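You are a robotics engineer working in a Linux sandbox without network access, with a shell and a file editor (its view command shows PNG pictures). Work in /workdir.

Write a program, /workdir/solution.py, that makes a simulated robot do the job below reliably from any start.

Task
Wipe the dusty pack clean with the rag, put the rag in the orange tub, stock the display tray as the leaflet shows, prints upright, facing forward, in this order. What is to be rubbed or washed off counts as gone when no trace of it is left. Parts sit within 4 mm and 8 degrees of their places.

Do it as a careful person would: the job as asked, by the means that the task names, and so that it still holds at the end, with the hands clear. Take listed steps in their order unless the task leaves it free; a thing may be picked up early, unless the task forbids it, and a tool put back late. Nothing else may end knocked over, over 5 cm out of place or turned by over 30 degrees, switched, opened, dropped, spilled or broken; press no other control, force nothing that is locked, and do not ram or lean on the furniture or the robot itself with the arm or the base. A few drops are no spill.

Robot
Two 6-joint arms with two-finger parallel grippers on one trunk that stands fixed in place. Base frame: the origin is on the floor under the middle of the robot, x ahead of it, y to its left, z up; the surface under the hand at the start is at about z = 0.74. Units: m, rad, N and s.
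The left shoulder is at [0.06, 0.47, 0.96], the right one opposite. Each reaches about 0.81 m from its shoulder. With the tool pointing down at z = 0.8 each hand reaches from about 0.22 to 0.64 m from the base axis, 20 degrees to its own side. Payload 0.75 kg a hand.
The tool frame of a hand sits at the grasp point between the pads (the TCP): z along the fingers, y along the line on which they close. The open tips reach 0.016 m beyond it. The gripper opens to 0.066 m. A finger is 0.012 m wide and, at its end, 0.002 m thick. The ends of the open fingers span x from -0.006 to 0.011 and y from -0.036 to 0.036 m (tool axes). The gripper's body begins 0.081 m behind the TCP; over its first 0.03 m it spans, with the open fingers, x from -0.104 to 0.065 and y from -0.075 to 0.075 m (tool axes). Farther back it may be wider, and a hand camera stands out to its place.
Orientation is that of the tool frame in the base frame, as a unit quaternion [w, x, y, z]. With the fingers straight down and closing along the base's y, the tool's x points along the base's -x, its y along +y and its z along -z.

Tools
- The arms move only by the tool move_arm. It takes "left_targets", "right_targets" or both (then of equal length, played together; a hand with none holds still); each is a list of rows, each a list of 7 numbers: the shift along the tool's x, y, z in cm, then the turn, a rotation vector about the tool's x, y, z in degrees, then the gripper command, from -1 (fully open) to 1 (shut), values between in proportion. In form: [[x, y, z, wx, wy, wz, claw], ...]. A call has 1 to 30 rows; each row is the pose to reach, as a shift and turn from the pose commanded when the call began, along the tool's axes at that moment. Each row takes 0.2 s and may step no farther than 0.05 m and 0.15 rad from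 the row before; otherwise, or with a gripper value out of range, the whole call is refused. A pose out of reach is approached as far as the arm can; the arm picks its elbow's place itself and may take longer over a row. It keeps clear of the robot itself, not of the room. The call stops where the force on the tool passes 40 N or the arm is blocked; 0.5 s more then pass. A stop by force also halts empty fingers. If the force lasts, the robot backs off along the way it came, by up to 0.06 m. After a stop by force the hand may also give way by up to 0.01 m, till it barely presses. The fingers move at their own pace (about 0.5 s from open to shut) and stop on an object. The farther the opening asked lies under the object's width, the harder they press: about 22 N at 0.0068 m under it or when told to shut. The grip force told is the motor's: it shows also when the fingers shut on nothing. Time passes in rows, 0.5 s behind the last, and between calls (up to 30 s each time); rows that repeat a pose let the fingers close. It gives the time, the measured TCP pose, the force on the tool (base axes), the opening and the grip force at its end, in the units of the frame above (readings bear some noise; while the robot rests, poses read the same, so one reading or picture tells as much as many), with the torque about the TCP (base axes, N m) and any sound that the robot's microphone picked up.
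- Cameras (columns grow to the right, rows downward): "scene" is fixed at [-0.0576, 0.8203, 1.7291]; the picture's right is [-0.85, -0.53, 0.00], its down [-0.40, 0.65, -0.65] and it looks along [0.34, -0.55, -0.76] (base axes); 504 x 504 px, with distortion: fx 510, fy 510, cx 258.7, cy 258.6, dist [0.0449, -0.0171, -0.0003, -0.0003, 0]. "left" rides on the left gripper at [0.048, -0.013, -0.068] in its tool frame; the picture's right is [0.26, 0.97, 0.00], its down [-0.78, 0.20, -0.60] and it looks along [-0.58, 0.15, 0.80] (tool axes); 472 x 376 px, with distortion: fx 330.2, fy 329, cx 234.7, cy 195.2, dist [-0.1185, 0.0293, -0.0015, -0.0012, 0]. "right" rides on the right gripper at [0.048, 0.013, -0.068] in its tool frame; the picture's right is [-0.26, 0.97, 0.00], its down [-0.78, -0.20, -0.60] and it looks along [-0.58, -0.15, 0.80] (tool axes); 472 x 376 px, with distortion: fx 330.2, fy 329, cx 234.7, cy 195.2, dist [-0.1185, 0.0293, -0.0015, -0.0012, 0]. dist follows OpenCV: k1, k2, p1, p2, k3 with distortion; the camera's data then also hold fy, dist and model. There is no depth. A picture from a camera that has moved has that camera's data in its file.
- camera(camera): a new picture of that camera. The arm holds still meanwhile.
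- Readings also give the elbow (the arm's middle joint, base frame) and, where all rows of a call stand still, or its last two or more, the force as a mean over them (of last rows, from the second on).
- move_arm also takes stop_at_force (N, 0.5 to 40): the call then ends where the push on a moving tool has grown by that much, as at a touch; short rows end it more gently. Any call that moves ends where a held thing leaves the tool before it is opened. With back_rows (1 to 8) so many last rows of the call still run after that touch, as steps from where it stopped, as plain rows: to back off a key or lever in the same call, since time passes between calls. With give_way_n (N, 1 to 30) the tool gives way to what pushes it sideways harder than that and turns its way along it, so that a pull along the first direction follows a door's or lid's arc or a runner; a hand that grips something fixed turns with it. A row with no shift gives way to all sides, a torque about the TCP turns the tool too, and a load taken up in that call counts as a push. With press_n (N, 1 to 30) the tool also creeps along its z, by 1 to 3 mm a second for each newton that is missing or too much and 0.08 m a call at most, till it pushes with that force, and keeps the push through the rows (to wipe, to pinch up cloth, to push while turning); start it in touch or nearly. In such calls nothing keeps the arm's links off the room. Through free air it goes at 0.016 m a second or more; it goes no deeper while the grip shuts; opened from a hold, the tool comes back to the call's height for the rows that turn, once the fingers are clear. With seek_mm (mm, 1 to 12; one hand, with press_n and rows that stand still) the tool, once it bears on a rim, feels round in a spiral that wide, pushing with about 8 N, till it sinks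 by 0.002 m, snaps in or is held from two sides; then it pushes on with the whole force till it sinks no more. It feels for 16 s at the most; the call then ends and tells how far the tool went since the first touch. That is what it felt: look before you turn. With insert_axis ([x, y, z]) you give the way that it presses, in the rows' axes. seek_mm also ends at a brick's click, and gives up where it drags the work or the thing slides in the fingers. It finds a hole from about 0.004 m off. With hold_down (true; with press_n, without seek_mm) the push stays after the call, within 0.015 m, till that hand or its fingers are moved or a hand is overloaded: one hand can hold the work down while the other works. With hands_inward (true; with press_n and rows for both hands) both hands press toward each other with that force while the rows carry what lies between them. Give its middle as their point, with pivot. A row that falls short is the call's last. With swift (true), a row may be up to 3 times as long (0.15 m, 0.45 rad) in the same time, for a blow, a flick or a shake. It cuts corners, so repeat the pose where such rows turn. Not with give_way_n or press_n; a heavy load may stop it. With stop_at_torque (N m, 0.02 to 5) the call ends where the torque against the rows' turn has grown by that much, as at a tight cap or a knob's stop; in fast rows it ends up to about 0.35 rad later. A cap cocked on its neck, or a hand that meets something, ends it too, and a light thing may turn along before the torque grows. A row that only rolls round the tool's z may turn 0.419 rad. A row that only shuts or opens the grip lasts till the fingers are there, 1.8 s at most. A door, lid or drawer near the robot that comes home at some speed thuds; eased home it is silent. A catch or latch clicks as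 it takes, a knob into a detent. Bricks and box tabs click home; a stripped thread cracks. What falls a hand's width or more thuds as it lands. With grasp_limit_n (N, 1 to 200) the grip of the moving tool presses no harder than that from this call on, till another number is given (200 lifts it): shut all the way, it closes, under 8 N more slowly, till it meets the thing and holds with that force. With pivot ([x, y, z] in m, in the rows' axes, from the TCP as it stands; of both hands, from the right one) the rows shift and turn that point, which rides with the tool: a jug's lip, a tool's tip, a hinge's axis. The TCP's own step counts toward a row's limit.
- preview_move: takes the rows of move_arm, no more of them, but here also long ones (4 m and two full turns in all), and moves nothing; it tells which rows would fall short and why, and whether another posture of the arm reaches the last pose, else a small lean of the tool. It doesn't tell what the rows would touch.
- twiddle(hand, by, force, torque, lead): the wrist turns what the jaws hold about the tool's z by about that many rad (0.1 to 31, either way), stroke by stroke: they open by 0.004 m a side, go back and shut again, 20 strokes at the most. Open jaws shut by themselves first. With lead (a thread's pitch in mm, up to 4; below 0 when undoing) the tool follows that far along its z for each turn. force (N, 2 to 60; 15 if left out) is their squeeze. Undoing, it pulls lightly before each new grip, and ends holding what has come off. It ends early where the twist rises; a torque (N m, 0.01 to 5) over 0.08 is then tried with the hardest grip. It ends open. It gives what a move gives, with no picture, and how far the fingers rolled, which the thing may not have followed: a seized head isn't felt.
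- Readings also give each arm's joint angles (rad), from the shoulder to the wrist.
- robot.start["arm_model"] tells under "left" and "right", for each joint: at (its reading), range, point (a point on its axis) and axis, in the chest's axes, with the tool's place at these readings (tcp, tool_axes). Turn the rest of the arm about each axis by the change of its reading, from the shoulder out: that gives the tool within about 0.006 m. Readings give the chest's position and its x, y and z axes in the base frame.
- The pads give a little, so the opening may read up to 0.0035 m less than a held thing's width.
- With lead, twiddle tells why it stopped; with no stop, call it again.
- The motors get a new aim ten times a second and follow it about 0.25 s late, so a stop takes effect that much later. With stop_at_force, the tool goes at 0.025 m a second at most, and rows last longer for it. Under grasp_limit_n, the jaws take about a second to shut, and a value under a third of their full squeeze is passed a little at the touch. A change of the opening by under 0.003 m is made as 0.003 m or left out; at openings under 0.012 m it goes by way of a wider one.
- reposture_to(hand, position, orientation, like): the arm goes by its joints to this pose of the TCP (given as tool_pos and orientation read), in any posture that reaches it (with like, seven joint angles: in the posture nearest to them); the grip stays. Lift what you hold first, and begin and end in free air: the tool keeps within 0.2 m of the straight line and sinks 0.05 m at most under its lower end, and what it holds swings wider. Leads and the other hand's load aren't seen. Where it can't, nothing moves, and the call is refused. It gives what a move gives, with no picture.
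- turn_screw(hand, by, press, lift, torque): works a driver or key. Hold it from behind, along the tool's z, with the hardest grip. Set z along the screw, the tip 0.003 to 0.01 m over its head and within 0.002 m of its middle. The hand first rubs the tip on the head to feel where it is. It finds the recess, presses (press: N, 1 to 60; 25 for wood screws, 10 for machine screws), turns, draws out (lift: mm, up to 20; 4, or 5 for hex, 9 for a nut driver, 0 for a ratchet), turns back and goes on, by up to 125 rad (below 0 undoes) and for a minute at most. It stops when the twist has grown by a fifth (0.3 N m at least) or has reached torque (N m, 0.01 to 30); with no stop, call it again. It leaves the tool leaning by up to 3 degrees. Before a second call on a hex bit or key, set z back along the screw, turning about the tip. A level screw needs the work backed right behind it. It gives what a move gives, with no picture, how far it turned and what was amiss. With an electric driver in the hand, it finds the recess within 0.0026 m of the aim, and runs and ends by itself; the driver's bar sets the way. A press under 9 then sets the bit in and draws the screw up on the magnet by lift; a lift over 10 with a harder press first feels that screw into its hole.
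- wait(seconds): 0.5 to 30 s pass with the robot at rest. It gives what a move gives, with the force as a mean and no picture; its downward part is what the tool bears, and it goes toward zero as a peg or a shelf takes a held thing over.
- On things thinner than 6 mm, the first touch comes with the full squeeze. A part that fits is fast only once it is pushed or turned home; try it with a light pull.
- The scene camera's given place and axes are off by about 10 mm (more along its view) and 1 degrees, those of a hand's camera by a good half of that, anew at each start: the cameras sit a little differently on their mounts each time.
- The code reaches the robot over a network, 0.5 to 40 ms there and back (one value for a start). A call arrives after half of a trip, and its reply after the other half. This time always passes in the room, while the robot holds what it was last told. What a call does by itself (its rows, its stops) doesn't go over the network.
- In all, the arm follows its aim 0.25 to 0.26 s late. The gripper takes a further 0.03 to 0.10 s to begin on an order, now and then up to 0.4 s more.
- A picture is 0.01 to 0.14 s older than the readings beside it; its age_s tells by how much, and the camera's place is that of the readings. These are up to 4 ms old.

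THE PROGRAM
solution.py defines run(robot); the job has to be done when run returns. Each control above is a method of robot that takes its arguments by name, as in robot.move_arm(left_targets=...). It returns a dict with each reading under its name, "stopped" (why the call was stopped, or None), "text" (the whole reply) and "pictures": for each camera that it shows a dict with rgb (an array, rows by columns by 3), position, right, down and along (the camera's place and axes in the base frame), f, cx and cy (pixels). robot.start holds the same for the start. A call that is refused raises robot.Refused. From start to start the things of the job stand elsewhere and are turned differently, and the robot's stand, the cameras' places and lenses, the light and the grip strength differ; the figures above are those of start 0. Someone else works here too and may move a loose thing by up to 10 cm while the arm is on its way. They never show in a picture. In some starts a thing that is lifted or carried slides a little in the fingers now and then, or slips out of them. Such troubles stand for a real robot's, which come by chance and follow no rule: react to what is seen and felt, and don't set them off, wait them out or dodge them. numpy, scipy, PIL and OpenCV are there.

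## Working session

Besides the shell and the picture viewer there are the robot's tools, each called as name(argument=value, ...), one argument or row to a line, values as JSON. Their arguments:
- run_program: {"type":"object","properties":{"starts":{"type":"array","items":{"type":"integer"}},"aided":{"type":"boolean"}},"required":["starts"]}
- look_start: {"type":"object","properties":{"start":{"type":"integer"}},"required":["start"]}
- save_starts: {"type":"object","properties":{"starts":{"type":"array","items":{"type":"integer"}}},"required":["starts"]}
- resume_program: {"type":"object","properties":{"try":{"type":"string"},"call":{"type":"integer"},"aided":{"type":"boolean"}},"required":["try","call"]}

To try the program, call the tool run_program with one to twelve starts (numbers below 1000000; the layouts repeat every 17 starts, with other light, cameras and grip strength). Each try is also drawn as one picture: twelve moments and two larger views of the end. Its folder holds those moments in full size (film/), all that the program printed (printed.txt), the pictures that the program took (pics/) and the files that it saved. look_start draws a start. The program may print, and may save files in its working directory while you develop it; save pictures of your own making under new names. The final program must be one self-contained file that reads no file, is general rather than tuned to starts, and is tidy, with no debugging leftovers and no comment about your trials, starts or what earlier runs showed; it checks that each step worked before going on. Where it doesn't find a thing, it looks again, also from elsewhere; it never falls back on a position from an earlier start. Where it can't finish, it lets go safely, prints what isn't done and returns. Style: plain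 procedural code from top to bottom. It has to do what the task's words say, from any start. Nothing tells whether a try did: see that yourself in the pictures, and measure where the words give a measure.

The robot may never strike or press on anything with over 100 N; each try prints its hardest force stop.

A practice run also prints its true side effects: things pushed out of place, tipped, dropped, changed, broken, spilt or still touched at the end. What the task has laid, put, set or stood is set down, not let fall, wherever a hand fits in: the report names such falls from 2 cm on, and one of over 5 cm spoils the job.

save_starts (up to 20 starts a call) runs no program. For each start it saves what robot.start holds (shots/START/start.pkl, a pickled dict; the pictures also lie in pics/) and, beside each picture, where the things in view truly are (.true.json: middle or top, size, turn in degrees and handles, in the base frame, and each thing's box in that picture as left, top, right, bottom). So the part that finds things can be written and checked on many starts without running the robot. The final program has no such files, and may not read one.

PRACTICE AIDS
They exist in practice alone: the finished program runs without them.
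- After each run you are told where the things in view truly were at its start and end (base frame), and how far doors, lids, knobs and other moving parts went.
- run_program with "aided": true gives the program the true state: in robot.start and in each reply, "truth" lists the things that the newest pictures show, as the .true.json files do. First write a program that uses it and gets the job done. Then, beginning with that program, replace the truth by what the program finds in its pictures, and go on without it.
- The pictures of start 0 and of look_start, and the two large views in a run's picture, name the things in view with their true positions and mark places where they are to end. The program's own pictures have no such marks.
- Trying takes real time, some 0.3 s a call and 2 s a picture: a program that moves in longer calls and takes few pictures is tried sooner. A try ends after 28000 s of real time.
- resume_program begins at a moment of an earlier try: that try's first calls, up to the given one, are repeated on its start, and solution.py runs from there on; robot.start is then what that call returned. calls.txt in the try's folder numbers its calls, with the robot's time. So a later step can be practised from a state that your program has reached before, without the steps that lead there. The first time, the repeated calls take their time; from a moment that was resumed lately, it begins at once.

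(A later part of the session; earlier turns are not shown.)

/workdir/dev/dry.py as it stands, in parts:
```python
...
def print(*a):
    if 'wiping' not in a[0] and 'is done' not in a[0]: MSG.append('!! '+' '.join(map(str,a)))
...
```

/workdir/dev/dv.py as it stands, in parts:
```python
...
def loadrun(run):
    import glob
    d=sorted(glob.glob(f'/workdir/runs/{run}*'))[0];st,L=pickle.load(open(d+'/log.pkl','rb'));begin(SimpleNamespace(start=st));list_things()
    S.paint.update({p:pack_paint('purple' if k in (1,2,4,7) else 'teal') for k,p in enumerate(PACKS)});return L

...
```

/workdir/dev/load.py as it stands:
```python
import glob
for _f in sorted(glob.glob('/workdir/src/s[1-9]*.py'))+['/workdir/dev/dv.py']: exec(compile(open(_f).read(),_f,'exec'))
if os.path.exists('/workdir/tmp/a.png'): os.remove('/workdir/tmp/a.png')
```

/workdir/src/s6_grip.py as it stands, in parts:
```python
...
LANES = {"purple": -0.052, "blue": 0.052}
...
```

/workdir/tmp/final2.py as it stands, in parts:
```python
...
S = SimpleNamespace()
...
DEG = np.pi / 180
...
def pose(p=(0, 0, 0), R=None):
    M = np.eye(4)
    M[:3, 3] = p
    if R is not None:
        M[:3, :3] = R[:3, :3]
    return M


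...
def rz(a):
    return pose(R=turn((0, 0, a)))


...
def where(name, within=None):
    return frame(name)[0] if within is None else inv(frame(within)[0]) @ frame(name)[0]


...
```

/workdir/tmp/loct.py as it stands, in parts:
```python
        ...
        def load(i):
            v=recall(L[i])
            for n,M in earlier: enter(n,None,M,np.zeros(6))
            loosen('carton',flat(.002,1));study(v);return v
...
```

run_program(
  starts=[7015,7032,7026,7028,7036,7037,7022,7023,7027,7031,7033,7035],
  aided=true,
)

```text
start 7015: the program ran to its end; ended at 1483 s after 798 calls; force stops 0; side effects: none; picture: runs/038_start7015/film.png
truly, at the start (base frame, m): rag middle [0.382, 0.212, 0.752], its own corners [[0.468, 0.266, 0.747], [0.409, 0.209, 0.743], [0.325, 0.122, 0.743], [0.338, 0.269, 0.743]], 50% lying open; dusty pack middle [0.565, 0.222, 0.804], turned -85.0 degrees; tub top [0.414, 0.431, 0.744], turned -93.0 degrees; display tray middle [0.56, -0.012, 0.767], turned -90.0 degrees; purple rack middle [0.637, -0.413, 0.767], turned -27.0 degrees; new sweet cracker pack middle [0.593, 0.324, 0.804], turned -85.0 degrees; new sweet cracker pack middle [0.629, 0.327, 0.804], turned -85.0 degrees; new sweet cracker pack middle [0.673, 0.231, 0.804], turned -85.0 degrees; purple price ticket middle [0.38, -0.226, 0.785], turned -80.0 degrees; blue rack middle [0.659, -0.233, 0.767], turned -102.0 degrees; new salted cracker pack middle [0.557, 0.321, 0.804], turned -85.0 degrees; new salted cracker pack middle [0.601, 0.225, 0.804], turned -85.0 degrees; new salted cracker pack middle [0.637, 0.228, 0.804], turned -85.0 degrees; new salted cracker pack middle [0.665, 0.33, 0.804], turned -85.0 degrees; blue price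 ticket middle [0.394, -0.304, 0.785], turned -80.0 degrees; red sign middle [0.415, -0.412, 0.83], turned -80.0 degrees
truly, at the end (base frame, m): rag middle [0.43, 0.446, 0.76], its own corners [[0.467, 0.38, 0.747], [0.419, 0.431, 0.747], [0.34, 0.43, 0.747], [0.429, 0.499, 0.747]], 44% lying open; dusty pack middle [0.627, 0.03, 0.807], turned -93.0 degrees; tub top [0.414, 0.431, 0.744], turned -93.0 degrees; display tray middle [0.56, -0.019, 0.767], turned -92.0 degrees; purple rack middle [0.564, 0.034, 0.77], turned -93.0 degrees; new sweet cracker pack middle [0.591, 0.032, 0.807], turned -93.0 degrees; new sweet cracker pack middle [0.555, 0.034, 0.807], turned -93.0 degrees; new sweet cracker pack middle [0.519, 0.037, 0.807], turned -93.0 degrees; purple price ticket middle [0.451, 0.038, 0.805], turned -92.0 degrees; blue rack middle [0.56, -0.07, 0.77], turned -92.0 degrees; new salted cracker pack middle [0.515, -0.067, 0.807], turned -92.0 degrees; new salted cracker pack middle [0.622, -0.072, 0.807], turned -92.0 degrees; new salted cracker pack middle [0.587, -0.07, 0.807], turned -92.0 degrees; new salted cracker pack middle [0.551, -0.069, 0.807], turned -92.0 degrees; blue price ticket middle [0.446, -0.066, 0.805], turned -92.0 degrees; red sign middle [0.675, -0.024, 0.85], turned -92.0 degrees
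n51 set_rack: Moved: purple rack
n168 plug_card: Trouble: the sign does not go in
n197 The job is done.
pa2.7(+1+2+2/-1/73) ra2.4 pa2.6(-0+2+2/-1/73) pa2.7(-1+2+2/-1/73) pa3.5(-3+1+2/-1/73) ti1.9 ra2.1 pa3.4(-2+1+2/-0/73) pa2.3 pa3.0(-2+1+2/-0/73) pa2.9(-2+1+2/-0/73) ti1.3 si3.1(+1+3+1/-0/3)

start 7032: the program ran to its end; ended at 1282 s after 667 calls; force stops 0; side effects: none; picture: runs/038_start7032/film.png
truly, at the start (base frame, m): rag middle [0.382, 0.212, 0.752], its own corners [[0.468, 0.266, 0.747], [0.409, 0.209, 0.743], [0.325, 0.122, 0.743], [0.338, 0.269, 0.743]], 50% lying open; dusty pack middle [0.565, 0.222, 0.804], turned -85.0 degrees; tub top [0.414, 0.431, 0.744], turned -93.0 degrees; display tray middle [0.56, -0.012, 0.767], turned -90.0 degrees; purple rack middle [0.637, -0.413, 0.767], turned -27.0 degrees; new sweet cracker pack middle [0.593, 0.324, 0.804], turned -85.0 degrees; new sweet cracker pack middle [0.629, 0.327, 0.804], turned -85.0 degrees; new sweet cracker pack middle [0.673, 0.231, 0.804], turned -85.0 degrees; purple price ticket middle [0.38, -0.226, 0.785], turned -80.0 degrees; blue rack middle [0.659, -0.233, 0.767], turned -102.0 degrees; new salted cracker pack middle [0.557, 0.321, 0.804], turned -85.0 degrees; new salted cracker pack middle [0.601, 0.225, 0.804], turned -85.0 degrees; new salted cracker pack middle [0.637, 0.228, 0.804], turned -85.0 degrees; new salted cracker pack middle [0.665, 0.33, 0.804], turned -85.0 degrees; blue price ticket middle [0.394, -0.304, 0.785], turned -80.0 degrees; red sign middle [0.415, -0.412, 0.83], turned -80.0 degrees
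truly, at the end (base frame, m): rag middle [0.428, 0.441, 0.761], its own corners [[0.435, 0.379, 0.747], [0.433, 0.43, 0.753], [0.341, 0.421, 0.747], [0.435, 0.504, 0.746]], 41% lying open; dusty pack middle [0.544, 0.013, 0.807], turned -104.0 degrees; tub top [0.414, 0.431, 0.744], turned -93.0 degrees; display tray middle [0.469, -0.022, 0.767], turned -104.0 degrees; purple rack middle [0.483, 0.028, 0.77], turned -104.0 degrees; new sweet cracker pack middle [0.509, 0.02, 0.807], turned -104.0 degrees; new sweet cracker pack middle [0.475, 0.032, 0.807], turned -104.0 degrees; new sweet cracker pack middle [0.44, 0.039, 0.807], turned -104.0 degrees; purple price ticket middle [0.374, 0.057, 0.805], turned -104.0 degrees; blue rack middle [0.457, -0.072, 0.77], turned -104.0 degrees; new salted cracker pack middle [0.414, -0.06, 0.807], turned -104.0 degrees; new salted cracker pack middle [0.518, -0.087, 0.807], turned -104.0 degrees; new salted cracker pack middle [0.483, -0.08, 0.807], turned -104.0 degrees; new salted cracker pack middle [0.448, -0.071, 0.807], turned -104.0 degrees; blue price ticket middle [0.348, -0.044, 0.805], turned -105.0 degrees; red sign middle [0.579, -0.05, 0.85], turned -105.0 degrees
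n42 draw_tray_near: Moved: tray
n167 The job is done.
pa2.1 ra1.5 pa2.8(+2+1+2/-0/73) pa3.0(-2+1+2/-0/73) pa2.5(-0+2+2/-0/73) ti2.1 ra0.7 pa2.7(-2+0+2/-0/73) pa2.2 pa2.2 pa2.1 ti1.6 si1.5

start 7026: the program ran to its end; ended at 1358 s after 695 calls; force stops 0; side effects: none; picture: runs/038_start7026/film.png
truly, at the start (base frame, m): rag middle [0.382, 0.212, 0.752], its own corners [[0.468, 0.266, 0.747], [0.409, 0.209, 0.743], [0.325, 0.122, 0.743], [0.338, 0.269, 0.743]], 50% lying open; dusty pack middle [0.551, 0.223, 0.804], turned -90.0 degrees; tub top [0.402, 0.399, 0.744], turned -99.0 degrees; display tray middle [0.517, 0.011, 0.767], turned -82.0 degrees; purple rack middle [0.593, -0.416, 0.767], turned 168.0 degrees; new sweet cracker pack middle [0.588, 0.322, 0.804], turned -90.0 degrees; new sweet cracker pack middle [0.624, 0.322, 0.804], turned -90.0 degrees; new sweet cracker pack middle [0.659, 0.222, 0.804], turned -90.0 degrees; purple price ticket middle [0.354, -0.227, 0.785], turned -78.0 degrees; blue rack middle [0.604, -0.222, 0.767], turned -98.0 degrees; new salted cracker pack middle [0.552, 0.323, 0.804], turned -90.0 degrees; new salted cracker pack middle [0.587, 0.222, 0.804], turned -90.0 degrees; new salted cracker pack middle [0.623, 0.222, 0.804], turned -90.0 degrees; new salted cracker pack middle [0.66, 0.322, 0.804], turned -90.0 degrees; blue price ticket middle [0.371, -0.305, 0.785], turned -78.0 degrees; red sign middle [0.397, -0.412, 0.83], turned -78.0 degrees
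truly, at the end (base frame, m): rag middle [0.399, 0.411, 0.761], its own corners [[0.456, 0.352, 0.747], [0.403, 0.388, 0.747], [0.335, 0.394, 0.746], [0.401, 0.467, 0.746]], 42% lying open; dusty pack middle [0.578, 0.06, 0.807], turned -85.0 degrees; tub top [0.402, 0.399, 0.744], turned -99.0 degrees; display tray middle [0.518, 0.003, 0.767], turned -85.0 degrees; purple rack middle [0.515, 0.055, 0.77], turned -85.0 degrees; new sweet cracker pack middle [0.542, 0.057, 0.807], turned -85.0 degrees; new sweet cracker pack middle [0.506, 0.054, 0.807], turned -85.0 degrees; new sweet cracker pack middle [0.47, 0.052, 0.807], turned -85.0 degrees; purple price ticket middle [0.402, 0.045, 0.805], turned -86.0 degrees; blue rack middle [0.523, -0.049, 0.77], turned -85.0 degrees; new salted cracker pack middle [0.478, -0.053, 0.807], turned -85.0 degrees; new salted cracker pack middle [0.586, -0.044, 0.807], turned -85.0 degrees; new salted cracker pack middle [0.55, -0.047, 0.807], turned -85.0 degrees; new salted cracker pack middle [0.514, -0.05, 0.807], turned -85.0 degrees; blue price ticket middle [0.41, -0.058, 0.805], turned -86.0 degrees; red sign middle [0.63, 0.011, 0.85], turned -86.0 degrees
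n120 stock_pack: Dropped: left
n169 The job is done.
pa2.3 ra1.5 pa2.3 pa2.2 pa2.4 ti0.8 ra0.5 pa2.0 pa2.1 pa2.1 pa2.1 ti1.1 si1.9

start 7028: the program ran to its end; ended at 1232 s after 613 calls; force stops 0; side effects: none; picture: runs/038_start7028/film.png
truly, at the start (base frame, m): rag middle [0.382, 0.112, 0.752], its own corners [[0.468, 0.166, 0.747], [0.409, 0.109, 0.743], [0.325, 0.022, 0.743], [0.338, 0.169, 0.743]], 50% lying open; dusty pack middle [0.562, 0.153, 0.804], turned -96.0 degrees; tub top [0.409, 0.274, 0.744], turned -90.0 degrees; display tray middle [0.47, -0.111, 0.767], turned -90.0 degrees; purple rack middle [0.628, -0.508, 0.767], turned -103.0 degrees; new sweet cracker pack middle [0.608, 0.249, 0.804], turned -96.0 degrees; new sweet cracker pack middle [0.644, 0.245, 0.804], turned -96.0 degrees; new sweet cracker pack middle [0.669, 0.142, 0.804], turned -96.0 degrees; purple price ticket middle [0.397, -0.286, 0.785], turned -90.0 degrees; blue rack middle [0.553, -0.356, 0.767], turned -100.0 degrees; new salted cracker pack middle [0.572, 0.253, 0.804], turned -96.0 degrees; new salted cracker pack middle [0.598, 0.149, 0.804], turned -96.0 degrees; new salted cracker pack middle [0.634, 0.146, 0.804], turned -96.0 degrees; new salted cracker pack middle [0.68, 0.242, 0.804], turned -96.0 degrees; blue price ticket middle [0.397, -0.366, 0.785], turned -90.0 degrees; red sign middle [0.399, -0.476, 0.83], turned -90.0 degrees
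truly, at the end (base frame, m): rag middle [0.423, 0.283, 0.761], its own corners [[0.453, 0.214, 0.747], [0.43, 0.263, 0.755], [0.335, 0.274, 0.747], [0.421, 0.338, 0.747]], 43% lying open; dusty pack middle [0.535, -0.057, 0.807], turned -91.0 degrees; tub top [0.409, 0.274, 0.744], turned -90.0 degrees; display tray middle [0.469, -0.11, 0.767], turned -91.0 degrees; purple rack middle [0.472, -0.057, 0.77], turned -91.0 degrees; new sweet cracker pack middle [0.499, -0.058, 0.807], turned -91.0 degrees; new sweet cracker pack middle [0.463, -0.056, 0.807], turned -91.0 degrees; new sweet cracker pack middle [0.427, -0.055, 0.807], turned -91.0 degrees; purple price ticket middle [0.358, -0.056, 0.805], turned -91.0 degrees; blue rack middle [0.469, -0.161, 0.77], turned -90.0 degrees; new salted cracker pack middle [0.424, -0.161, 0.807], turned -90.0 degrees; new salted cracker pack middle [0.532, -0.16, 0.807], turned -90.0 degrees; new salted cracker pack middle [0.496, -0.16, 0.807], turned -90.0 degrees; new salted cracker pack middle [0.46, -0.16, 0.807], turned -90.0 degrees; blue price ticket middle [0.357, -0.16, 0.805], turned -91.0 degrees; red sign middle [0.581, -0.111, 0.85], turned -91.0 degrees
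n155 The job is done.
pa3.3(-2+1+2/0/73) ra2.3 pa2.5(-1+1+2/0/73) pa3.1(-2+1+2/0/73) pa3.3(-2+1+2/0/73) ti0.8 ra1.3 pa2.0 pa3.7(-3+0+2/1/73) pa3.2(-2+0+2/1/73) pa2.7(-2+0+2/1/73) ti1.4 si1.2

start 7036: the program ran to its end; ended at 1282 s after 656 calls; force stops 0; side effects: none; picture: runs/038_start7036/film.png
truly, at the start (base frame, m): rag middle [0.382, 0.062, 0.752], its own corners [[0.468, 0.116, 0.747], [0.409, 0.059, 0.743], [0.325, -0.028, 0.743], [0.338, 0.119, 0.743]], 50% lying open; dusty pack middle [0.559, 0.105, 0.804], turned -91.0 degrees; display tray middle [0.56, -0.18, 0.767], turned -91.0 degrees; purple rack middle [0.68, -0.495, 0.767], turned 95.0 degrees; new sweet cracker pack middle [0.596, 0.204, 0.804], turned -91.0 degrees; new sweet cracker pack middle [0.632, 0.204, 0.804], turned -91.0 degrees; new sweet cracker pack middle [0.667, 0.104, 0.804], turned -91.0 degrees; purple price ticket middle [0.357, -0.372, 0.785], turned -70.0 degrees; blue rack middle [0.572, -0.37, 0.767], turned -90.0 degrees; new salted cracker pack middle [0.56, 0.205, 0.804], turned -91.0 degrees; new salted cracker pack middle [0.595, 0.104, 0.804], turned -91.0 degrees; new salted cracker pack middle [0.631, 0.104, 0.804], turned -91.0 degrees; new salted cracker pack middle [0.668, 0.204, 0.804], turned -91.0 degrees; blue price ticket middle [0.384, -0.447, 0.785], turned -70.0 degrees; red sign middle [0.423, -0.55, 0.83], turned -70.0 degrees; teal tray middle [0.502, 0.73, 0.757], turned -90.0 degrees
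truly, at the end (base frame, m): rag middle [0.419, 0.281, 0.76], its own corners [[0.445, 0.218, 0.747], [0.42, 0.264, 0.751], [0.333, 0.264, 0.747], [0.422, 0.336, 0.746]], 43% lying open; dusty pack middle [0.619, -0.132, 0.807], turned -109.0 degrees; tub top [0.407, 0.267, 0.744], turned -86.0 degrees; display tray middle [0.54, -0.16, 0.767], turned -109.0 degrees; purple rack middle [0.559, -0.111, 0.77], turned -109.0 degrees; new sweet cracker pack middle [0.585, -0.12, 0.807], turned -109.0 degrees; new sweet cracker pack middle [0.551, -0.107, 0.807], turned -109.0 degrees; new sweet cracker pack middle [0.517, -0.096, 0.807], turned -109.0 degrees; purple price ticket middle [0.452, -0.074, 0.805], turned -109.0 degrees; blue rack middle [0.525, -0.209, 0.77], turned -109.0 degrees; new salted cracker pack middle [0.483, -0.193, 0.807], turned -109.0 degrees; new salted cracker pack middle [0.585, -0.229, 0.807], turned -109.0 degrees; new salted cracker pack middle [0.551, -0.217, 0.807], turned -109.0 degrees; new salted cracker pack middle [0.517, -0.205, 0.807], turned -109.0 degrees; blue price ticket middle [0.418, -0.172, 0.805], turned -109.0 degrees; red sign middle [0.646, -0.197, 0.85], turned -110.0 degrees
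n161 The job is done.
pa2.8(-0+2+2/-0/73) ra2.1 pa2.8(-0+2+2/-0/73) pa3.0(-2+2+2/-0/73) pa2.9(-1+2+2/-0/73) ti1.5 ra1.9 pa3.3(-2+1+2/-0/73) pa2.8(-1+1+2/-0/73) pa2.9(-2+1+2/-0/73) pa3.1(-2+1+2/-0/73) ti1.4 si0.8

start 7037: the program ran to its end; ended at 1268 s after 669 calls; force stops 0; side effects: none; picture: runs/038_start7037/film.png
truly, at the start (base frame, m): rag middle [0.382, 0.212, 0.752], its own corners [[0.468, 0.266, 0.747], [0.409, 0.209, 0.743], [0.325, 0.122, 0.743], [0.338, 0.269, 0.743]], 50% lying open; dusty pack middle [0.571, 0.188, 0.804], turned -86.0 degrees; display tray middle [0.522, 0.0, 0.767], turned -90.0 degrees; purple rack middle [0.698, -0.391, 0.767], turned 166.0 degrees; new sweet cracker pack middle [0.6, 0.29, 0.804], turned -86.0 degrees; new sweet cracker pack middle [0.636, 0.292, 0.804], turned -86.0 degrees; new sweet cracker pack middle [0.679, 0.195, 0.804], turned -86.0 degrees; purple price ticket middle [0.394, -0.197, 0.785], turned -100.0 degrees; blue rack middle [0.597, -0.204, 0.767], turned -76.0 degrees; new salted cracker pack middle [0.564, 0.287, 0.804], turned -86.0 degrees; new salted cracker pack middle [0.607, 0.19, 0.804], turned -86.0 degrees; new salted cracker pack middle [0.643, 0.193, 0.804], turned -86.0 degrees; new salted cracker pack middle [0.672, 0.295, 0.804], turned -86.0 degrees; blue price ticket middle [0.38, -0.276, 0.785], turned -100.0 degrees; red sign middle [0.362, -0.384, 0.83], turned -100.0 degrees; orange tub middle [0.398, 0.392, 0.76], turned -86.0 degrees
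truly, at the end (base frame, m): rag middle [0.403, 0.4, 0.761], its own corners [[0.436, 0.336, 0.747], [0.41, 0.386, 0.753], [0.325, 0.375, 0.747], [0.401, 0.458, 0.747]], 44% lying open; dusty pack middle [0.589, 0.048, 0.807], turned -92.0 degrees; tub top [0.398, 0.392, 0.744], turned -86.0 degrees; display tray middle [0.522, -0.001, 0.767], turned -92.0 degrees; purple rack middle [0.526, 0.052, 0.77], turned -92.0 degrees; new sweet cracker pack middle [0.553, 0.05, 0.807], turned -92.0 degrees; new sweet cracker pack middle [0.517, 0.052, 0.807], turned -92.0 degrees; new sweet cracker pack middle [0.481, 0.053, 0.807], turned -92.0 degrees; purple price ticket middle [0.412, 0.055, 0.805], turned -92.0 degrees; blue rack middle [0.521, -0.053, 0.77], turned -92.0 degrees; new salted cracker pack middle [0.476, -0.051, 0.807], turned -92.0 degrees; new salted cracker pack middle [0.584, -0.055, 0.807], turned -92.0 degrees; new salted cracker pack middle [0.548, -0.054, 0.807], turned -92.0 degrees; new salted cracker pack middle [0.512, -0.052, 0.807], turned -92.0 degrees; blue price ticket middle [0.408, -0.048, 0.805], turned -93.0 degrees; red sign middle [0.637, -0.005, 0.85], turned -92.0 degrees
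n165 The job is done.
pa2.7(+1+2+2/-0/73) ra2.4 pa2.6(-0+2+2/-0/73) pa2.7(-1+2+2/-0/73) pa2.6(-1+2+2/-0/73) ti0.8 ra0.8 pa2.1 pa2.0 pa2.0 pa2.1 ti1.3 si2.9(-0+3+1/-0/3)

start 7022: the program ran to its end; ended at 1164 s after 597 calls; force stops 0; side effects: none; picture: runs/038_start7022/film.png
truly, at the start (base frame, m): rag middle [0.282, 0.112, 0.752], its own corners [[0.368, 0.166, 0.747], [0.309, 0.109, 0.743], [0.225, 0.022, 0.743], [0.238, 0.169, 0.743]], 50% lying open; dusty pack middle [0.472, 0.136, 0.804], turned -82.0 degrees; tub top [0.303, 0.267, 0.744], turned -93.0 degrees; display tray middle [0.422, -0.094, 0.767], turned -86.0 degrees; purple rack middle [0.423, -0.511, 0.767], turned 107.0 degrees; new sweet cracker pack middle [0.493, 0.24, 0.804], turned -82.0 degrees; new sweet cracker pack middle [0.528, 0.245, 0.804], turned -82.0 degrees; new sweet cracker pack middle [0.578, 0.151, 0.804], turned -82.0 degrees; purple price ticket middle [0.276, -0.261, 0.785], turned -90.0 degrees; blue rack middle [0.466, -0.318, 0.767], turned 86.0 degrees; new salted cracker pack middle [0.457, 0.235, 0.804], turned -82.0 degrees; new salted cracker pack middle [0.507, 0.141, 0.804], turned -82.0 degrees; new salted cracker pack middle [0.543, 0.146, 0.804], turned -82.0 degrees; new salted cracker pack middle [0.564, 0.25, 0.804], turned -82.0 degrees; blue price ticket middle [0.276, -0.341, 0.785], turned -90.0 degrees; red sign middle [0.279, -0.451, 0.83], turned -90.0 degrees
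truly, at the end (base frame, m): rag middle [0.321, 0.276, 0.76], its own corners [[0.353, 0.215, 0.747], [0.338, 0.263, 0.752], [0.228, 0.263, 0.747], [0.327, 0.333, 0.746]], 43% lying open; dusty pack middle [0.482, -0.036, 0.807], turned -86.0 degrees; tub top [0.303, 0.267, 0.744], turned -93.0 degrees; display tray middle [0.421, -0.092, 0.767], turned -86.0 degrees; purple rack middle [0.419, -0.039, 0.77], turned -86.0 degrees; new sweet cracker pack middle [0.446, -0.039, 0.807], turned -86.0 degrees; new sweet cracker pack middle [0.41, -0.04, 0.807], turned -86.0 degrees; new sweet cracker pack middle [0.374, -0.041, 0.807], turned -86.0 degrees; purple price ticket middle [0.305, -0.047, 0.805], turned -86.0 degrees; blue rack middle [0.426, -0.144, 0.77], turned -86.0 degrees; new salted cracker pack middle [0.381, -0.145, 0.807], turned -86.0 degrees; new salted cracker pack middle [0.489, -0.138, 0.807], turned -86.0 degrees; new salted cracker pack middle [0.453, -0.142, 0.807], turned -86.0 degrees; new salted cracker pack middle [0.417, -0.143, 0.807], turned -86.0 degrees; blue price ticket middle [0.313, -0.151, 0.805], turned -86.0 degrees; red sign middle [0.533, -0.085, 0.85], turned -87.0 degrees
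n46 set_rack: Moved: purple rack
n157 The job is done.
pa2.3 ra2.0 pa2.4 pa2.3 pa3.1(-2+1+2/-0/73) ti1.2 ra1.4 pa2.9(-2+1+2/-0/73) pa2.6(-1+1+2/-0/73) pa2.2 pa2.6(-1+1+2/-0/73) ti1.1 si1.1

start 7023: the program ran to its end; ended at 1104 s after 568 calls; force stops 0; side effects: none; picture: runs/038_start7023/film.png
truly, at the start (base frame, m): rag middle [0.282, 0.162, 0.752], its own corners [[0.368, 0.216, 0.747], [0.309, 0.159, 0.743], [0.225, 0.072, 0.743], [0.238, 0.219, 0.743]], 50% lying open; dusty pack middle [0.456, 0.17, 0.804], turned -91.0 degrees; tub top [0.306, 0.318, 0.744], turned -86.0 degrees; display tray middle [0.444, -0.036, 0.767], turned -98.0 degrees; purple rack middle [0.551, -0.494, 0.767], turned -155.0 degrees; new sweet cracker pack middle [0.494, 0.27, 0.804], turned -91.0 degrees; new sweet cracker pack middle [0.53, 0.27, 0.804], turned -91.0 degrees; new sweet cracker pack middle [0.564, 0.169, 0.804], turned -91.0 degrees; purple price ticket middle [0.259, -0.274, 0.785], turned -86.0 degrees; blue rack middle [0.485, -0.248, 0.767], turned -87.0 degrees; new salted cracker pack middle [0.458, 0.27, 0.804], turned -91.0 degrees; new salted cracker pack middle [0.492, 0.17, 0.804], turned -91.0 degrees; new salted cracker pack middle [0.528, 0.17, 0.804], turned -91.0 degrees; new salted cracker pack middle [0.566, 0.269, 0.804], turned -91.0 degrees; blue price ticket middle [0.265, -0.353, 0.785], turned -86.0 degrees; red sign middle [0.275, -0.463, 0.83], turned -86.0 degrees
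truly, at the end (base frame, m): rag middle [0.315, 0.331, 0.76], its own corners [[0.35, 0.269, 0.747], [0.316, 0.313, 0.747], [0.231, 0.319, 0.747], [0.315, 0.393, 0.746]], 44% lying open; dusty pack middle [0.515, 0.007, 0.807], turned -98.0 degrees; tub top [0.306, 0.318, 0.744], turned -86.0 degrees; display tray middle [0.444, -0.036, 0.767], turned -98.0 degrees; purple rack middle [0.453, 0.016, 0.77], turned -98.0 degrees; new sweet cracker pack middle [0.48, 0.012, 0.807], turned -98.0 degrees; new sweet cracker pack middle [0.444, 0.017, 0.807], turned -98.0 degrees; new sweet cracker pack middle [0.408, 0.022, 0.807], turned -98.0 degrees; purple price ticket middle [0.341, 0.031, 0.805], turned -99.0 degrees; blue rack middle [0.437, -0.088, 0.77], turned -98.0 degrees; new salted cracker pack middle [0.392, -0.08, 0.807], turned -98.0 degrees; new salted cracker pack middle [0.499, -0.097, 0.807], turned -98.0 degrees; new salted cracker pack middle [0.463, -0.091, 0.807], turned -98.0 degrees; new salted cracker pack middle [0.428, -0.085, 0.807], turned -98.0 degrees; blue price ticket middle [0.326, -0.071, 0.805], turned -98.0 degrees; red sign middle [0.555, -0.053, 0.85], turned -98.0 degrees
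n146 The job is done.
pa2.2 ra1.8 pa2.5 pa2.3 pa2.2 ti1.2 ra0.6 pa2.5(-1-1+2/0/73) pa2.2 pa2.3 pa2.4 ti1.2 si1.6

start 7027: the program ran to its end; ended at 1119 s after 591 calls; force stops 0; side effects: none; picture: runs/038_start7027/film.png
truly, at the start (base frame, m): rag middle [0.282, 0.162, 0.752], its own corners [[0.368, 0.216, 0.747], [0.309, 0.159, 0.743], [0.225, 0.072, 0.743], [0.238, 0.219, 0.743]], 50% lying open; dusty pack middle [0.46, 0.172, 0.804], turned -91.0 degrees; tub top [0.309, 0.357, 0.744], turned -99.0 degrees; display tray middle [0.458, -0.075, 0.767], turned -91.0 degrees; purple rack middle [0.459, -0.451, 0.767], turned 105.0 degrees; new sweet cracker pack middle [0.496, 0.272, 0.804], turned -91.0 degrees; new sweet cracker pack middle [0.532, 0.272, 0.804], turned -91.0 degrees; new sweet cracker pack middle [0.568, 0.171, 0.804], turned -91.0 degrees; purple price ticket middle [0.282, -0.152, 0.785], turned -89.0 degrees; blue rack middle [0.454, -0.274, 0.767], turned -95.0 degrees; new salted cracker pack middle [0.46, 0.272, 0.804], turned -91.0 degrees; new salted cracker pack middle [0.496, 0.172, 0.804], turned -91.0 degrees; new salted cracker pack middle [0.532, 0.172, 0.804], turned -91.0 degrees; new salted cracker pack middle [0.568, 0.271, 0.804], turned -91.0 degrees; blue price ticket middle [0.282, -0.232, 0.785], turned -89.0 degrees; red sign middle [0.285, -0.342, 0.83], turned -89.0 degrees
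truly, at the end (base frame, m): rag middle [0.303, 0.368, 0.76], its own corners [[0.351, 0.307, 0.747], [0.311, 0.346, 0.747], [0.236, 0.335, 0.747], [0.313, 0.432, 0.746]], 42% lying open; dusty pack middle [0.523, -0.023, 0.807], turned -91.0 degrees; tub top [0.309, 0.357, 0.744], turned -99.0 degrees; display tray middle [0.458, -0.076, 0.767], turned -91.0 degrees; purple rack middle [0.46, -0.023, 0.77], turned -91.0 degrees; new sweet cracker pack middle [0.487, -0.024, 0.807], turned -91.0 degrees; new sweet cracker pack middle [0.451, -0.022, 0.807], turned -91.0 degrees; new sweet cracker pack middle [0.415, -0.021, 0.807], turned -91.0 degrees; purple price ticket middle [0.347, -0.022, 0.805], turned -91.0 degrees; blue rack middle [0.459, -0.127, 0.77], turned -91.0 degrees; new salted cracker pack middle [0.413, -0.127, 0.807], turned -91.0 degrees; new salted cracker pack middle [0.521, -0.13, 0.807], turned -91.0 degrees; new salted cracker pack middle [0.485, -0.128, 0.807], turned -91.0 degrees; new salted cracker pack middle [0.449, -0.127, 0.807], turned -91.0 degrees; blue price ticket middle [0.345, -0.126, 0.805], turned -91.0 degrees; red sign middle [0.57, -0.077, 0.85], turned -91.0 degrees
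n148 The job is done.
pa3.0(-2+0+2/0/73) ra1.5 pa2.1 pa2.8(-2+0+2/0/73) pa3.0(-2+0+2/0/73) ti0.8 ra2.2 pa2.0 pa2.2 pa2.1 pa2.2 ti0.7 si1.2

start 7031: the program ran to its end; ended at 1107 s after 589 calls; force stops 0; side effects: none; picture: runs/038_start7031/film.png
truly, at the start (base frame, m): rag middle [0.282, 0.062, 0.752], its own corners [[0.368, 0.116, 0.747], [0.309, 0.059, 0.743], [0.225, -0.028, 0.743], [0.238, 0.119, 0.743]], 50% lying open; dusty pack middle [0.468, 0.065, 0.804], turned -83.0 degrees; tub top [0.306, 0.241, 0.744], turned -86.0 degrees; display tray middle [0.462, -0.147, 0.767], turned -96.0 degrees; purple rack middle [0.595, -0.592, 0.767], turned 110.0 degrees; new sweet cracker pack middle [0.491, 0.168, 0.804], turned -83.0 degrees; new sweet cracker pack middle [0.527, 0.173, 0.804], turned -83.0 degrees; new sweet cracker pack middle [0.575, 0.078, 0.804], turned -83.0 degrees; purple price ticket middle [0.248, -0.37, 0.785], turned -80.0 degrees; blue rack middle [0.434, -0.399, 0.767], turned -91.0 degrees; new salted cracker pack middle [0.455, 0.164, 0.804], turned -83.0 degrees; new salted cracker pack middle [0.504, 0.069, 0.804], turned -83.0 degrees; new salted cracker pack middle [0.539, 0.074, 0.804], turned -83.0 degrees; new salted cracker pack middle [0.563, 0.178, 0.804], turned -83.0 degrees; blue price ticket middle [0.263, -0.449, 0.785], turned -80.0 degrees; red sign middle [0.285, -0.557, 0.83], turned -80.0 degrees
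truly, at the end (base frame, m): rag middle [0.323, 0.24, 0.758], its own corners [[0.339, 0.174, 0.747], [0.328, 0.223, 0.752], [0.232, 0.228, 0.747], [0.357, 0.314, 0.747]], 47% lying open; dusty pack middle [0.532, -0.103, 0.807], turned -96.0 degrees; tub top [0.306, 0.241, 0.744], turned -86.0 degrees; display tray middle [0.462, -0.148, 0.767], turned -96.0 degrees; purple rack middle [0.47, -0.097, 0.77], turned -96.0 degrees; new sweet cracker pack middle [0.496, -0.1, 0.807], turned -96.0 degrees; new sweet cracker pack middle [0.46, -0.096, 0.807], turned -96.0 degrees; new sweet cracker pack middle [0.425, -0.091, 0.807], turned -96.0 degrees; purple price ticket middle [0.355, -0.085, 0.805], turned -96.0 degrees; blue rack middle [0.458, -0.2, 0.77], turned -96.0 degrees; new salted cracker pack middle [0.413, -0.195, 0.807], turned -96.0 degrees; new salted cracker pack middle [0.521, -0.206, 0.807], turned -96.0 degrees; new salted cracker pack middle [0.485, -0.203, 0.807], turned -96.0 degrees; new salted cracker pack middle [0.449, -0.199, 0.807], turned -96.0 degrees; blue price ticket middle [0.345, -0.187, 0.805], turned -97.0 degrees; red sign middle [0.574, -0.16, 0.85], turned -96.0 degrees
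n148 The job is done.
pa2.4 ra2.7(+0+3+0/-0/0) pa2.4 pa2.3 pa2.7(-1+2+2/-0/73) ti1.1 ra1.5 pa2.1 pa2.4 pa2.3 pa2.2 ti1.2 si0.8

start 7033: the program ran to its end; ended at 1135 s after 588 calls; force stops 0; side effects: none; picture: runs/038_start7033/film.png
truly, at the start (base frame, m): rag middle [0.282, 0.112, 0.752], its own corners [[0.368, 0.166, 0.747], [0.309, 0.109, 0.743], [0.225, 0.022, 0.743], [0.238, 0.169, 0.743]], 50% lying open; dusty pack middle [0.455, 0.156, 0.804], turned -93.0 degrees; tub top [0.303, 0.316, 0.744], turned -97.0 degrees; display tray middle [0.464, -0.086, 0.767], turned -86.0 degrees; purple rack middle [0.525, -0.451, 0.767], turned -15.0 degrees; new sweet cracker pack middle [0.497, 0.254, 0.804], turned -93.0 degrees; new sweet cracker pack middle [0.532, 0.252, 0.804], turned -93.0 degrees; new sweet cracker pack middle [0.563, 0.15, 0.804], turned -93.0 degrees; purple price ticket middle [0.294, -0.261, 0.785], turned -80.0 degrees; blue rack middle [0.471, -0.287, 0.767], turned -91.0 degrees; new salted cracker pack middle [0.461, 0.256, 0.804], turned -93.0 degrees; new salted cracker pack middle [0.491, 0.154, 0.804], turned -93.0 degrees; new salted cracker pack middle [0.527, 0.152, 0.804], turned -93.0 degrees; new salted cracker pack middle [0.568, 0.25, 0.804], turned -93.0 degrees; blue price ticket middle [0.309, -0.34, 0.785], turned -80.0 degrees; red sign middle [0.33, -0.448, 0.83], turned -80.0 degrees
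truly, at the end (base frame, m): rag middle [0.3, 0.332, 0.761], its own corners [[0.35, 0.269, 0.747], [0.31, 0.315, 0.747], [0.232, 0.339, 0.747], [0.303, 0.389, 0.746]], 41% lying open; dusty pack middle [0.519, -0.034, 0.807], turned -91.0 degrees; tub top [0.303, 0.316, 0.744], turned -97.0 degrees; display tray middle [0.452, -0.085, 0.767], turned -91.0 degrees; purple rack middle [0.456, -0.032, 0.77], turned -91.0 degrees; new sweet cracker pack middle [0.483, -0.032, 0.807], turned -91.0 degrees; new sweet cracker pack middle [0.447, -0.031, 0.807], turned -91.0 degrees; new sweet cracker pack middle [0.411, -0.029, 0.807], turned -91.0 degrees; purple price ticket middle [0.342, -0.03, 0.805], turned -92.0 degrees; blue rack middle [0.452, -0.136, 0.77], turned -91.0 degrees; new salted cracker pack middle [0.407, -0.134, 0.807], turned -91.0 degrees; new salted cracker pack middle [0.515, -0.137, 0.807], turned -91.0 degrees; new salted cracker pack middle [0.479, -0.136, 0.807], turned -91.0 degrees; new salted cracker pack middle [0.443, -0.135, 0.807], turned -91.0 degrees; blue price ticket middle [0.339, -0.133, 0.805], turned -92.0 degrees; red sign middle [0.565, -0.087, 0.85], turned -91.0 degrees
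n149 The job is done.
pa3.2(-0+2+2/0/73) ra3.3(-1+3+0/0/0) pa3.5(-2+2+2/0/73) pa3.7(-2+2+2/0/73) pa4.5(-3+2+2/0/73) ti1.9 ra1.3 pa3.0(-2+0+2/0/73) pa2.3 pa2.5(-1+0+2/0/73) pa2.7(-2+0+2/0/73) ti2.2 si1.0

start 7035: the program ran to its end; ended at 1136 s after 600 calls; force stops 0; side effects: none; picture: runs/038_start7035/film.png
truly, at the start (base frame, m): rag middle [0.282, 0.162, 0.752], its own corners [[0.368, 0.216, 0.747], [0.309, 0.159, 0.743], [0.225, 0.072, 0.743], [0.238, 0.219, 0.743]], 50% lying open; dusty pack middle [0.471, 0.153, 0.804], turned -86.0 degrees; tub top [0.308, 0.328, 0.744], turned -94.0 degrees; display tray middle [0.439, -0.058, 0.767], turned -93.0 degrees; purple rack middle [0.467, -0.484, 0.767], turned -179.0 degrees; new sweet cracker pack middle [0.5, 0.255, 0.804], turned -86.0 degrees; new sweet cracker pack middle [0.536, 0.258, 0.804], turned -86.0 degrees; new sweet cracker pack middle [0.579, 0.161, 0.804], turned -86.0 degrees; purple price ticket middle [0.311, -0.278, 0.785], turned -99.0 degrees; blue rack middle [0.484, -0.273, 0.767], turned -77.0 degrees; new salted cracker pack middle [0.464, 0.253, 0.804], turned -86.0 degrees; new salted cracker pack middle [0.507, 0.155, 0.804], turned -86.0 degrees; new salted cracker pack middle [0.543, 0.158, 0.804], turned -86.0 degrees; new salted cracker pack middle [0.572, 0.26, 0.804], turned -86.0 degrees; blue price ticket middle [0.298, -0.357, 0.785], turned -99.0 degrees; red sign middle [0.283, -0.466, 0.83], turned -99.0 degrees
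truly, at the end (base frame, m): rag middle [0.297, 0.332, 0.76], its own corners [[0.36, 0.268, 0.755], [0.303, 0.312, 0.751], [0.26, 0.304, 0.747], [0.329, 0.401, 0.747]], 40% lying open; dusty pack middle [0.507, -0.011, 0.807], turned -94.0 degrees; tub top [0.308, 0.328, 0.744], turned -94.0 degrees; display tray middle [0.439, -0.058, 0.767], turned -94.0 degrees; purple rack middle [0.444, -0.006, 0.77], turned -94.0 degrees; new sweet cracker pack middle [0.471, -0.007, 0.807], turned -94.0 degrees; new sweet cracker pack middle [0.435, -0.004, 0.807], turned -94.0 degrees; new sweet cracker pack middle [0.399, -0.002, 0.807], turned -94.0 degrees; purple price ticket middle [0.331, 0.001, 0.805], turned -94.0 degrees; blue rack middle [0.437, -0.11, 0.77], turned -94.0 degrees; new salted cracker pack middle [0.392, -0.107, 0.807], turned -94.0 degrees; new salted cracker pack middle [0.5, -0.114, 0.807], turned -94.0 degrees; new salted cracker pack middle [0.464, -0.112, 0.807], turned -94.0 degrees; new salted cracker pack middle [0.428, -0.109, 0.807], turned -94.0 degrees; blue price ticket middle [0.324, -0.102, 0.805], turned -94.0 degrees; red sign middle [0.551, -0.066, 0.85], turned -94.0 degrees
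n151 The job is done.
pa2.2 ra1.4 pa2.4 pa2.6(-2+1+2/0/73) pa2.3 ti1.1 ra1.6 pa2.2 pa2.3 pa2.3 pa2.3 ti1.0 si0.7
```

```bash
cd /workdir; cat tmp/big2.txt | cut -c1-170; cat > tmp/bias.py <<'E'
exec(open('/workdir/dev/load.py').read())
P=lambda t:pose(t.get('centre',t.get('top')))@rz(t['yaw']*DEG)
for d in sorted(glob.glob('/workdir/runs/'+sys.argv[1]+'*')):
    L=loadrun(d.split('/')[-1]);ser={'purple rack':[],'blue rack':[]};est={}
    for i,e in enumerate(L):
        T={t['name']:t for t in e['reply'].get('truth',[])}
        if 'display tray' not in T: continue
        I=inv(P(T['display tray']))
        for n in ser:
            if n in T and e['mem'][2][n]['parent']=='tray':
                ser[n].append((i,((I@P(T[n]))[:2,3]-(LANES[n.split()[0]],0))*1000))
    S.x,S.P=L[-1]['mem'][0],L[-1]['mem'][1]
    for k,f in L[-1]['mem'][2].items(): vars(S.things[k]).update({**f,'form':S.things[k].form})
    print(d[-4:],' | '.join(' '.join(f"{i}:{v[0]:+.1f},{v[1]:+.1f}" for i,v in [s[min(2,len(s)-1)],s[len(s)//3],s[-1]])+' est '+str(((where(n,'tray')[:2,3]-(LANES[n.split()[0]],0))*1000).round(1)) for n,s in ser.items() if s))
E
python3 tmp/bias.py 038; grep -h "rack down\|rests.*rack" runs/038_start70{33,31,28}/notes.txt | cut -c1-190; sed -n '/^def rack_parts/,/^def tray/p' src/s2_shapes.py
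```

```text
136
118 L16    !! set_rack ('blue',) there is no spot to turn the blue rack {'left': array([ 0.01, -0.3 ,  1.88,  0.02,  1.54, -0.01]), 'right': array([ 0.57,  0.72,  0.89, -
118 L16    CRASH Trouble('there is no spot to turn the blue rack')[('run', 113), ('attempt', 79), ('set_rack', 78), ('turn_rack', 68)]
109 L7    !! set_rack ('purple',) there is no spot to turn the purple rack {'left': array([-0.01, -0.3 ,  1.88,  0.04,  1.55,  0.04]), 'right': array([-0.23,  0.69,  0.93
109 L7    CRASH Trouble('there is no spot to turn the purple rack')[('run', 113), ('attempt', 79), ('set_rack', 78), ('turn_rack', 68)]
113 L11    !! set_rack ('blue',) there is no spot to turn the blue rack {'left': array([ 0.02, -0.31,  1.89, -0.04,  1.55,  0.  ]), 'right': array([0.2 , 0.76, 0.96, 0.63
113 L11    CRASH Trouble('there is no spot to turn the blue rack')[('run', 113), ('attempt', 79), ('set_rack', 78), ('turn_rack', 68)]
151 L15    !! set_rack ('purple',) there is no spot to turn the purple rack {'left': array([ 0.01, -0.3 ,  1.88,  0.  ,  1.55, -0.01]), 'right': array([-0.19,  0.72,  0.9
151 L15    CRASH Trouble('there is no spot to turn the purple rack')[('run', 113), ('attempt', 79), ('set_rack', 78), ('turn_rack', 68)]
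7015 68:-0.7,-1.5 109:-1.0,+0.7 196:-1.1,+2.1 est [-0.7 -1. ] | 79:-0.6,-1.9 117:-0.6,-1.9 196:-1.0,+1.8 est [-1.  -0.5]
7022 60:-1.2,-1.3 91:-1.0,+1.7 156:-1.0,+1.7 est [-1.3 -0. ] | 71:-0.8,+0.4 98:-0.8,+0.4 156:+0.2,+1.4 est [-0.9  0.5]
7023 49:-0.5,-0.3 80:-0.7,+1.7 145:-0.7,+1.7 est [-1.4  0.2] | 60:+0.6,-0.7 87:+0.6,-0.7 145:+0.5,+0.3 est [-0.7 -0.1]
7026 54:-1.1,-1.1 91:-0.9,+1.1 168:-0.1,+1.5 est [-1.5  0.3] | 65:-0.7,+0.4 98:-0.7,+0.4 168:+0.2,+0.4 est [-1.   0.7]
7027 51:-0.0,+0.1 82:-1.0,+1.1 147:-1.0,+1.1 est [-1.1  0.5] | 62:-1.0,-1.1 89:-1.0,-1.1 147:-1.0,+1.9 est [-1.1  0.3]
7028 51:-1.0,+1.0 84:-1.0,+2.0 154:-1.0,+2.1 est [-0.9  1.5] | 62:+0.0,-1.0 91:+0.0,-1.0 154:-1.0,+0.9 est [-0.5 -0.3]
7031 50:+0.5,+1.6 81:+0.5,+1.6 147:+0.4,+2.6 est [0.3 2. ] | 61:+0.3,-0.5 88:+0.3,-0.5 147:+0.1,+1.5 est [ 0.1 -0.2]
7032 62:-0.1,-1.7 95:+0.1,+1.5 166:+0.1,+1.5 est [-0.1  0.3] | 73:-0.1,-1.5 103:-0.1,-1.5 166:-0.6,+0.5 est [-1.1 -0.6]
7033 54:-2.0,+0.1 84:-1.1,+2.1 148:-1.1,+3.1 est [-1.5  1.4] | 65:-1.0,-0.2 91:-1.0,-0.2 148:-1.0,+0.9 est [-1.5 -0.5]
7035 51:+0.1,-2.6 83:-0.2,+0.4 150:-0.2,+1.4 est [-0.7 -0.2] | 62:+0.1,+0.6 90:+0.1,+0.6 150:+0.0,+1.6 est [-0.8  0.8]
7036 55:-0.8,-0.2 89:-0.5,+2.0 160:-0.5,+2.0 est [-1.1  1.6] | 66:-1.1,-0.4 96:-1.1,-0.4 160:-0.8,+1.8 est [-1.1  0.7]
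7037 55:-1.2,+1.5 90:-0.7,+2.8 164:-1.1,+2.1 est [-1.1  1.8] | 66:-1.0,-1.4 97:-1.0,-1.4 164:+0.0,+0.8 est [-0.6 -0.9]
[255s r777 n52 c145] rack down [-1.3  2.4  2.1  1.2  0.6  0.2] | op 66.0 50.5
[259s r781 n54 c149] rests purple rack [(86, np.float64(0.9883720930232558)), (83, np.float64(1.0))] [-0.3  0.9  0.   0.   0.   0.2] | op 66.0 64.5
[300s r823 n63 c181] rack down [-0.7  0.3  0.3  0.7 -0.4  0.2] | op 66.0 50.5
[303s r827 n65 c185] rests blue rack [(86, np.float64(0.9534883720930233)), (72, np.float64(0.9861111111111112))] [-0.4 -0.7  0.   0.   0.   0.2] | op 66.0 64.5
[235s r746 n48 c129] rack down [ 0.2  2.6  1.2  0.9  0.3 -1.2] | op 65.7 50.2
[238s r751 n50 c133] rests purple rack [(86, np.float64(0.9767441860465116)), (88, np.float64(0.8977272727272727))] [ 0.9  2.7  0.   0.   0.  -0.3] | op 65.7 64.3
[279s r793 n59 c165] rack down [-0.9  2.   1.7  1.4 -0.   0.5] | op 65.7 49.5
[284s r798 n61 c169] rests blue rack [(86, np.float64(0.872093023255814)), (61, np.float64(0.9508196721311475))] [-0.2 -1.   0.   0.  -0.   0.1] | op 65.7 63.5
[242s r920 n49 c134] rack down [ 0.3  3.1  1.1  1.1  0.5 -0.1] | op 65.9 51.8
[245s r924 n51 c138] rests purple rack [(87, np.float64(0.9655172413793104)), (88, np.float64(0.9886363636363636))] [-0.7  0.9  0.   0.   0.   0.3] | op 65.9 64.0
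[284s r961 n60 c164] rack down [ 0.1  0.2  0.7  0.5 -0.1 -0. ] | op 65.9 50.2
[287s r964 n62 c168] rests blue rack [(85, np.float64(0.8352941176470589)), (65, np.float64(0.9076923076923077))] [ 0.6 -0.6  0.   0.  -0.   0.5] | op 65.9 64.3
def rack_parts(x=0):
    parts = [box(x - 48, x + 48, -86, 85.5, 0, 2), box(x - 48, x - 46.5, -79, 79, 0, 33),
             box(x + 46.5, x + 48, -79, 79, 0, 33)]
    profile = ((-4.5, 0), (6.6, 0), (-4.5, 10), (5.4, 47), (19.2, 47), (10.2, 54.3), (16.8, 54.3))
    for fin in range(5):
        parts.append([(x + dx, 36 * fin - 81.4 + y, z) for dx in (-44.3, 44.3) for y, z in profile])
    return parts


SOCKETS = {"purple ticket": (-52, -112.3), "blue ticket": (52, -112.3), "sign": (0, 112.3)}


def walls(a, b, thick, height):
    return [box(*sorted((s * a, s * (a - thick))), -b, b, 0, height) for s in (-1, 1)] + [
        box(-a, a, *sorted((s * b, s * (b - thick))), 0, height) for s in (-1, 1)]


def tray_shape():
```

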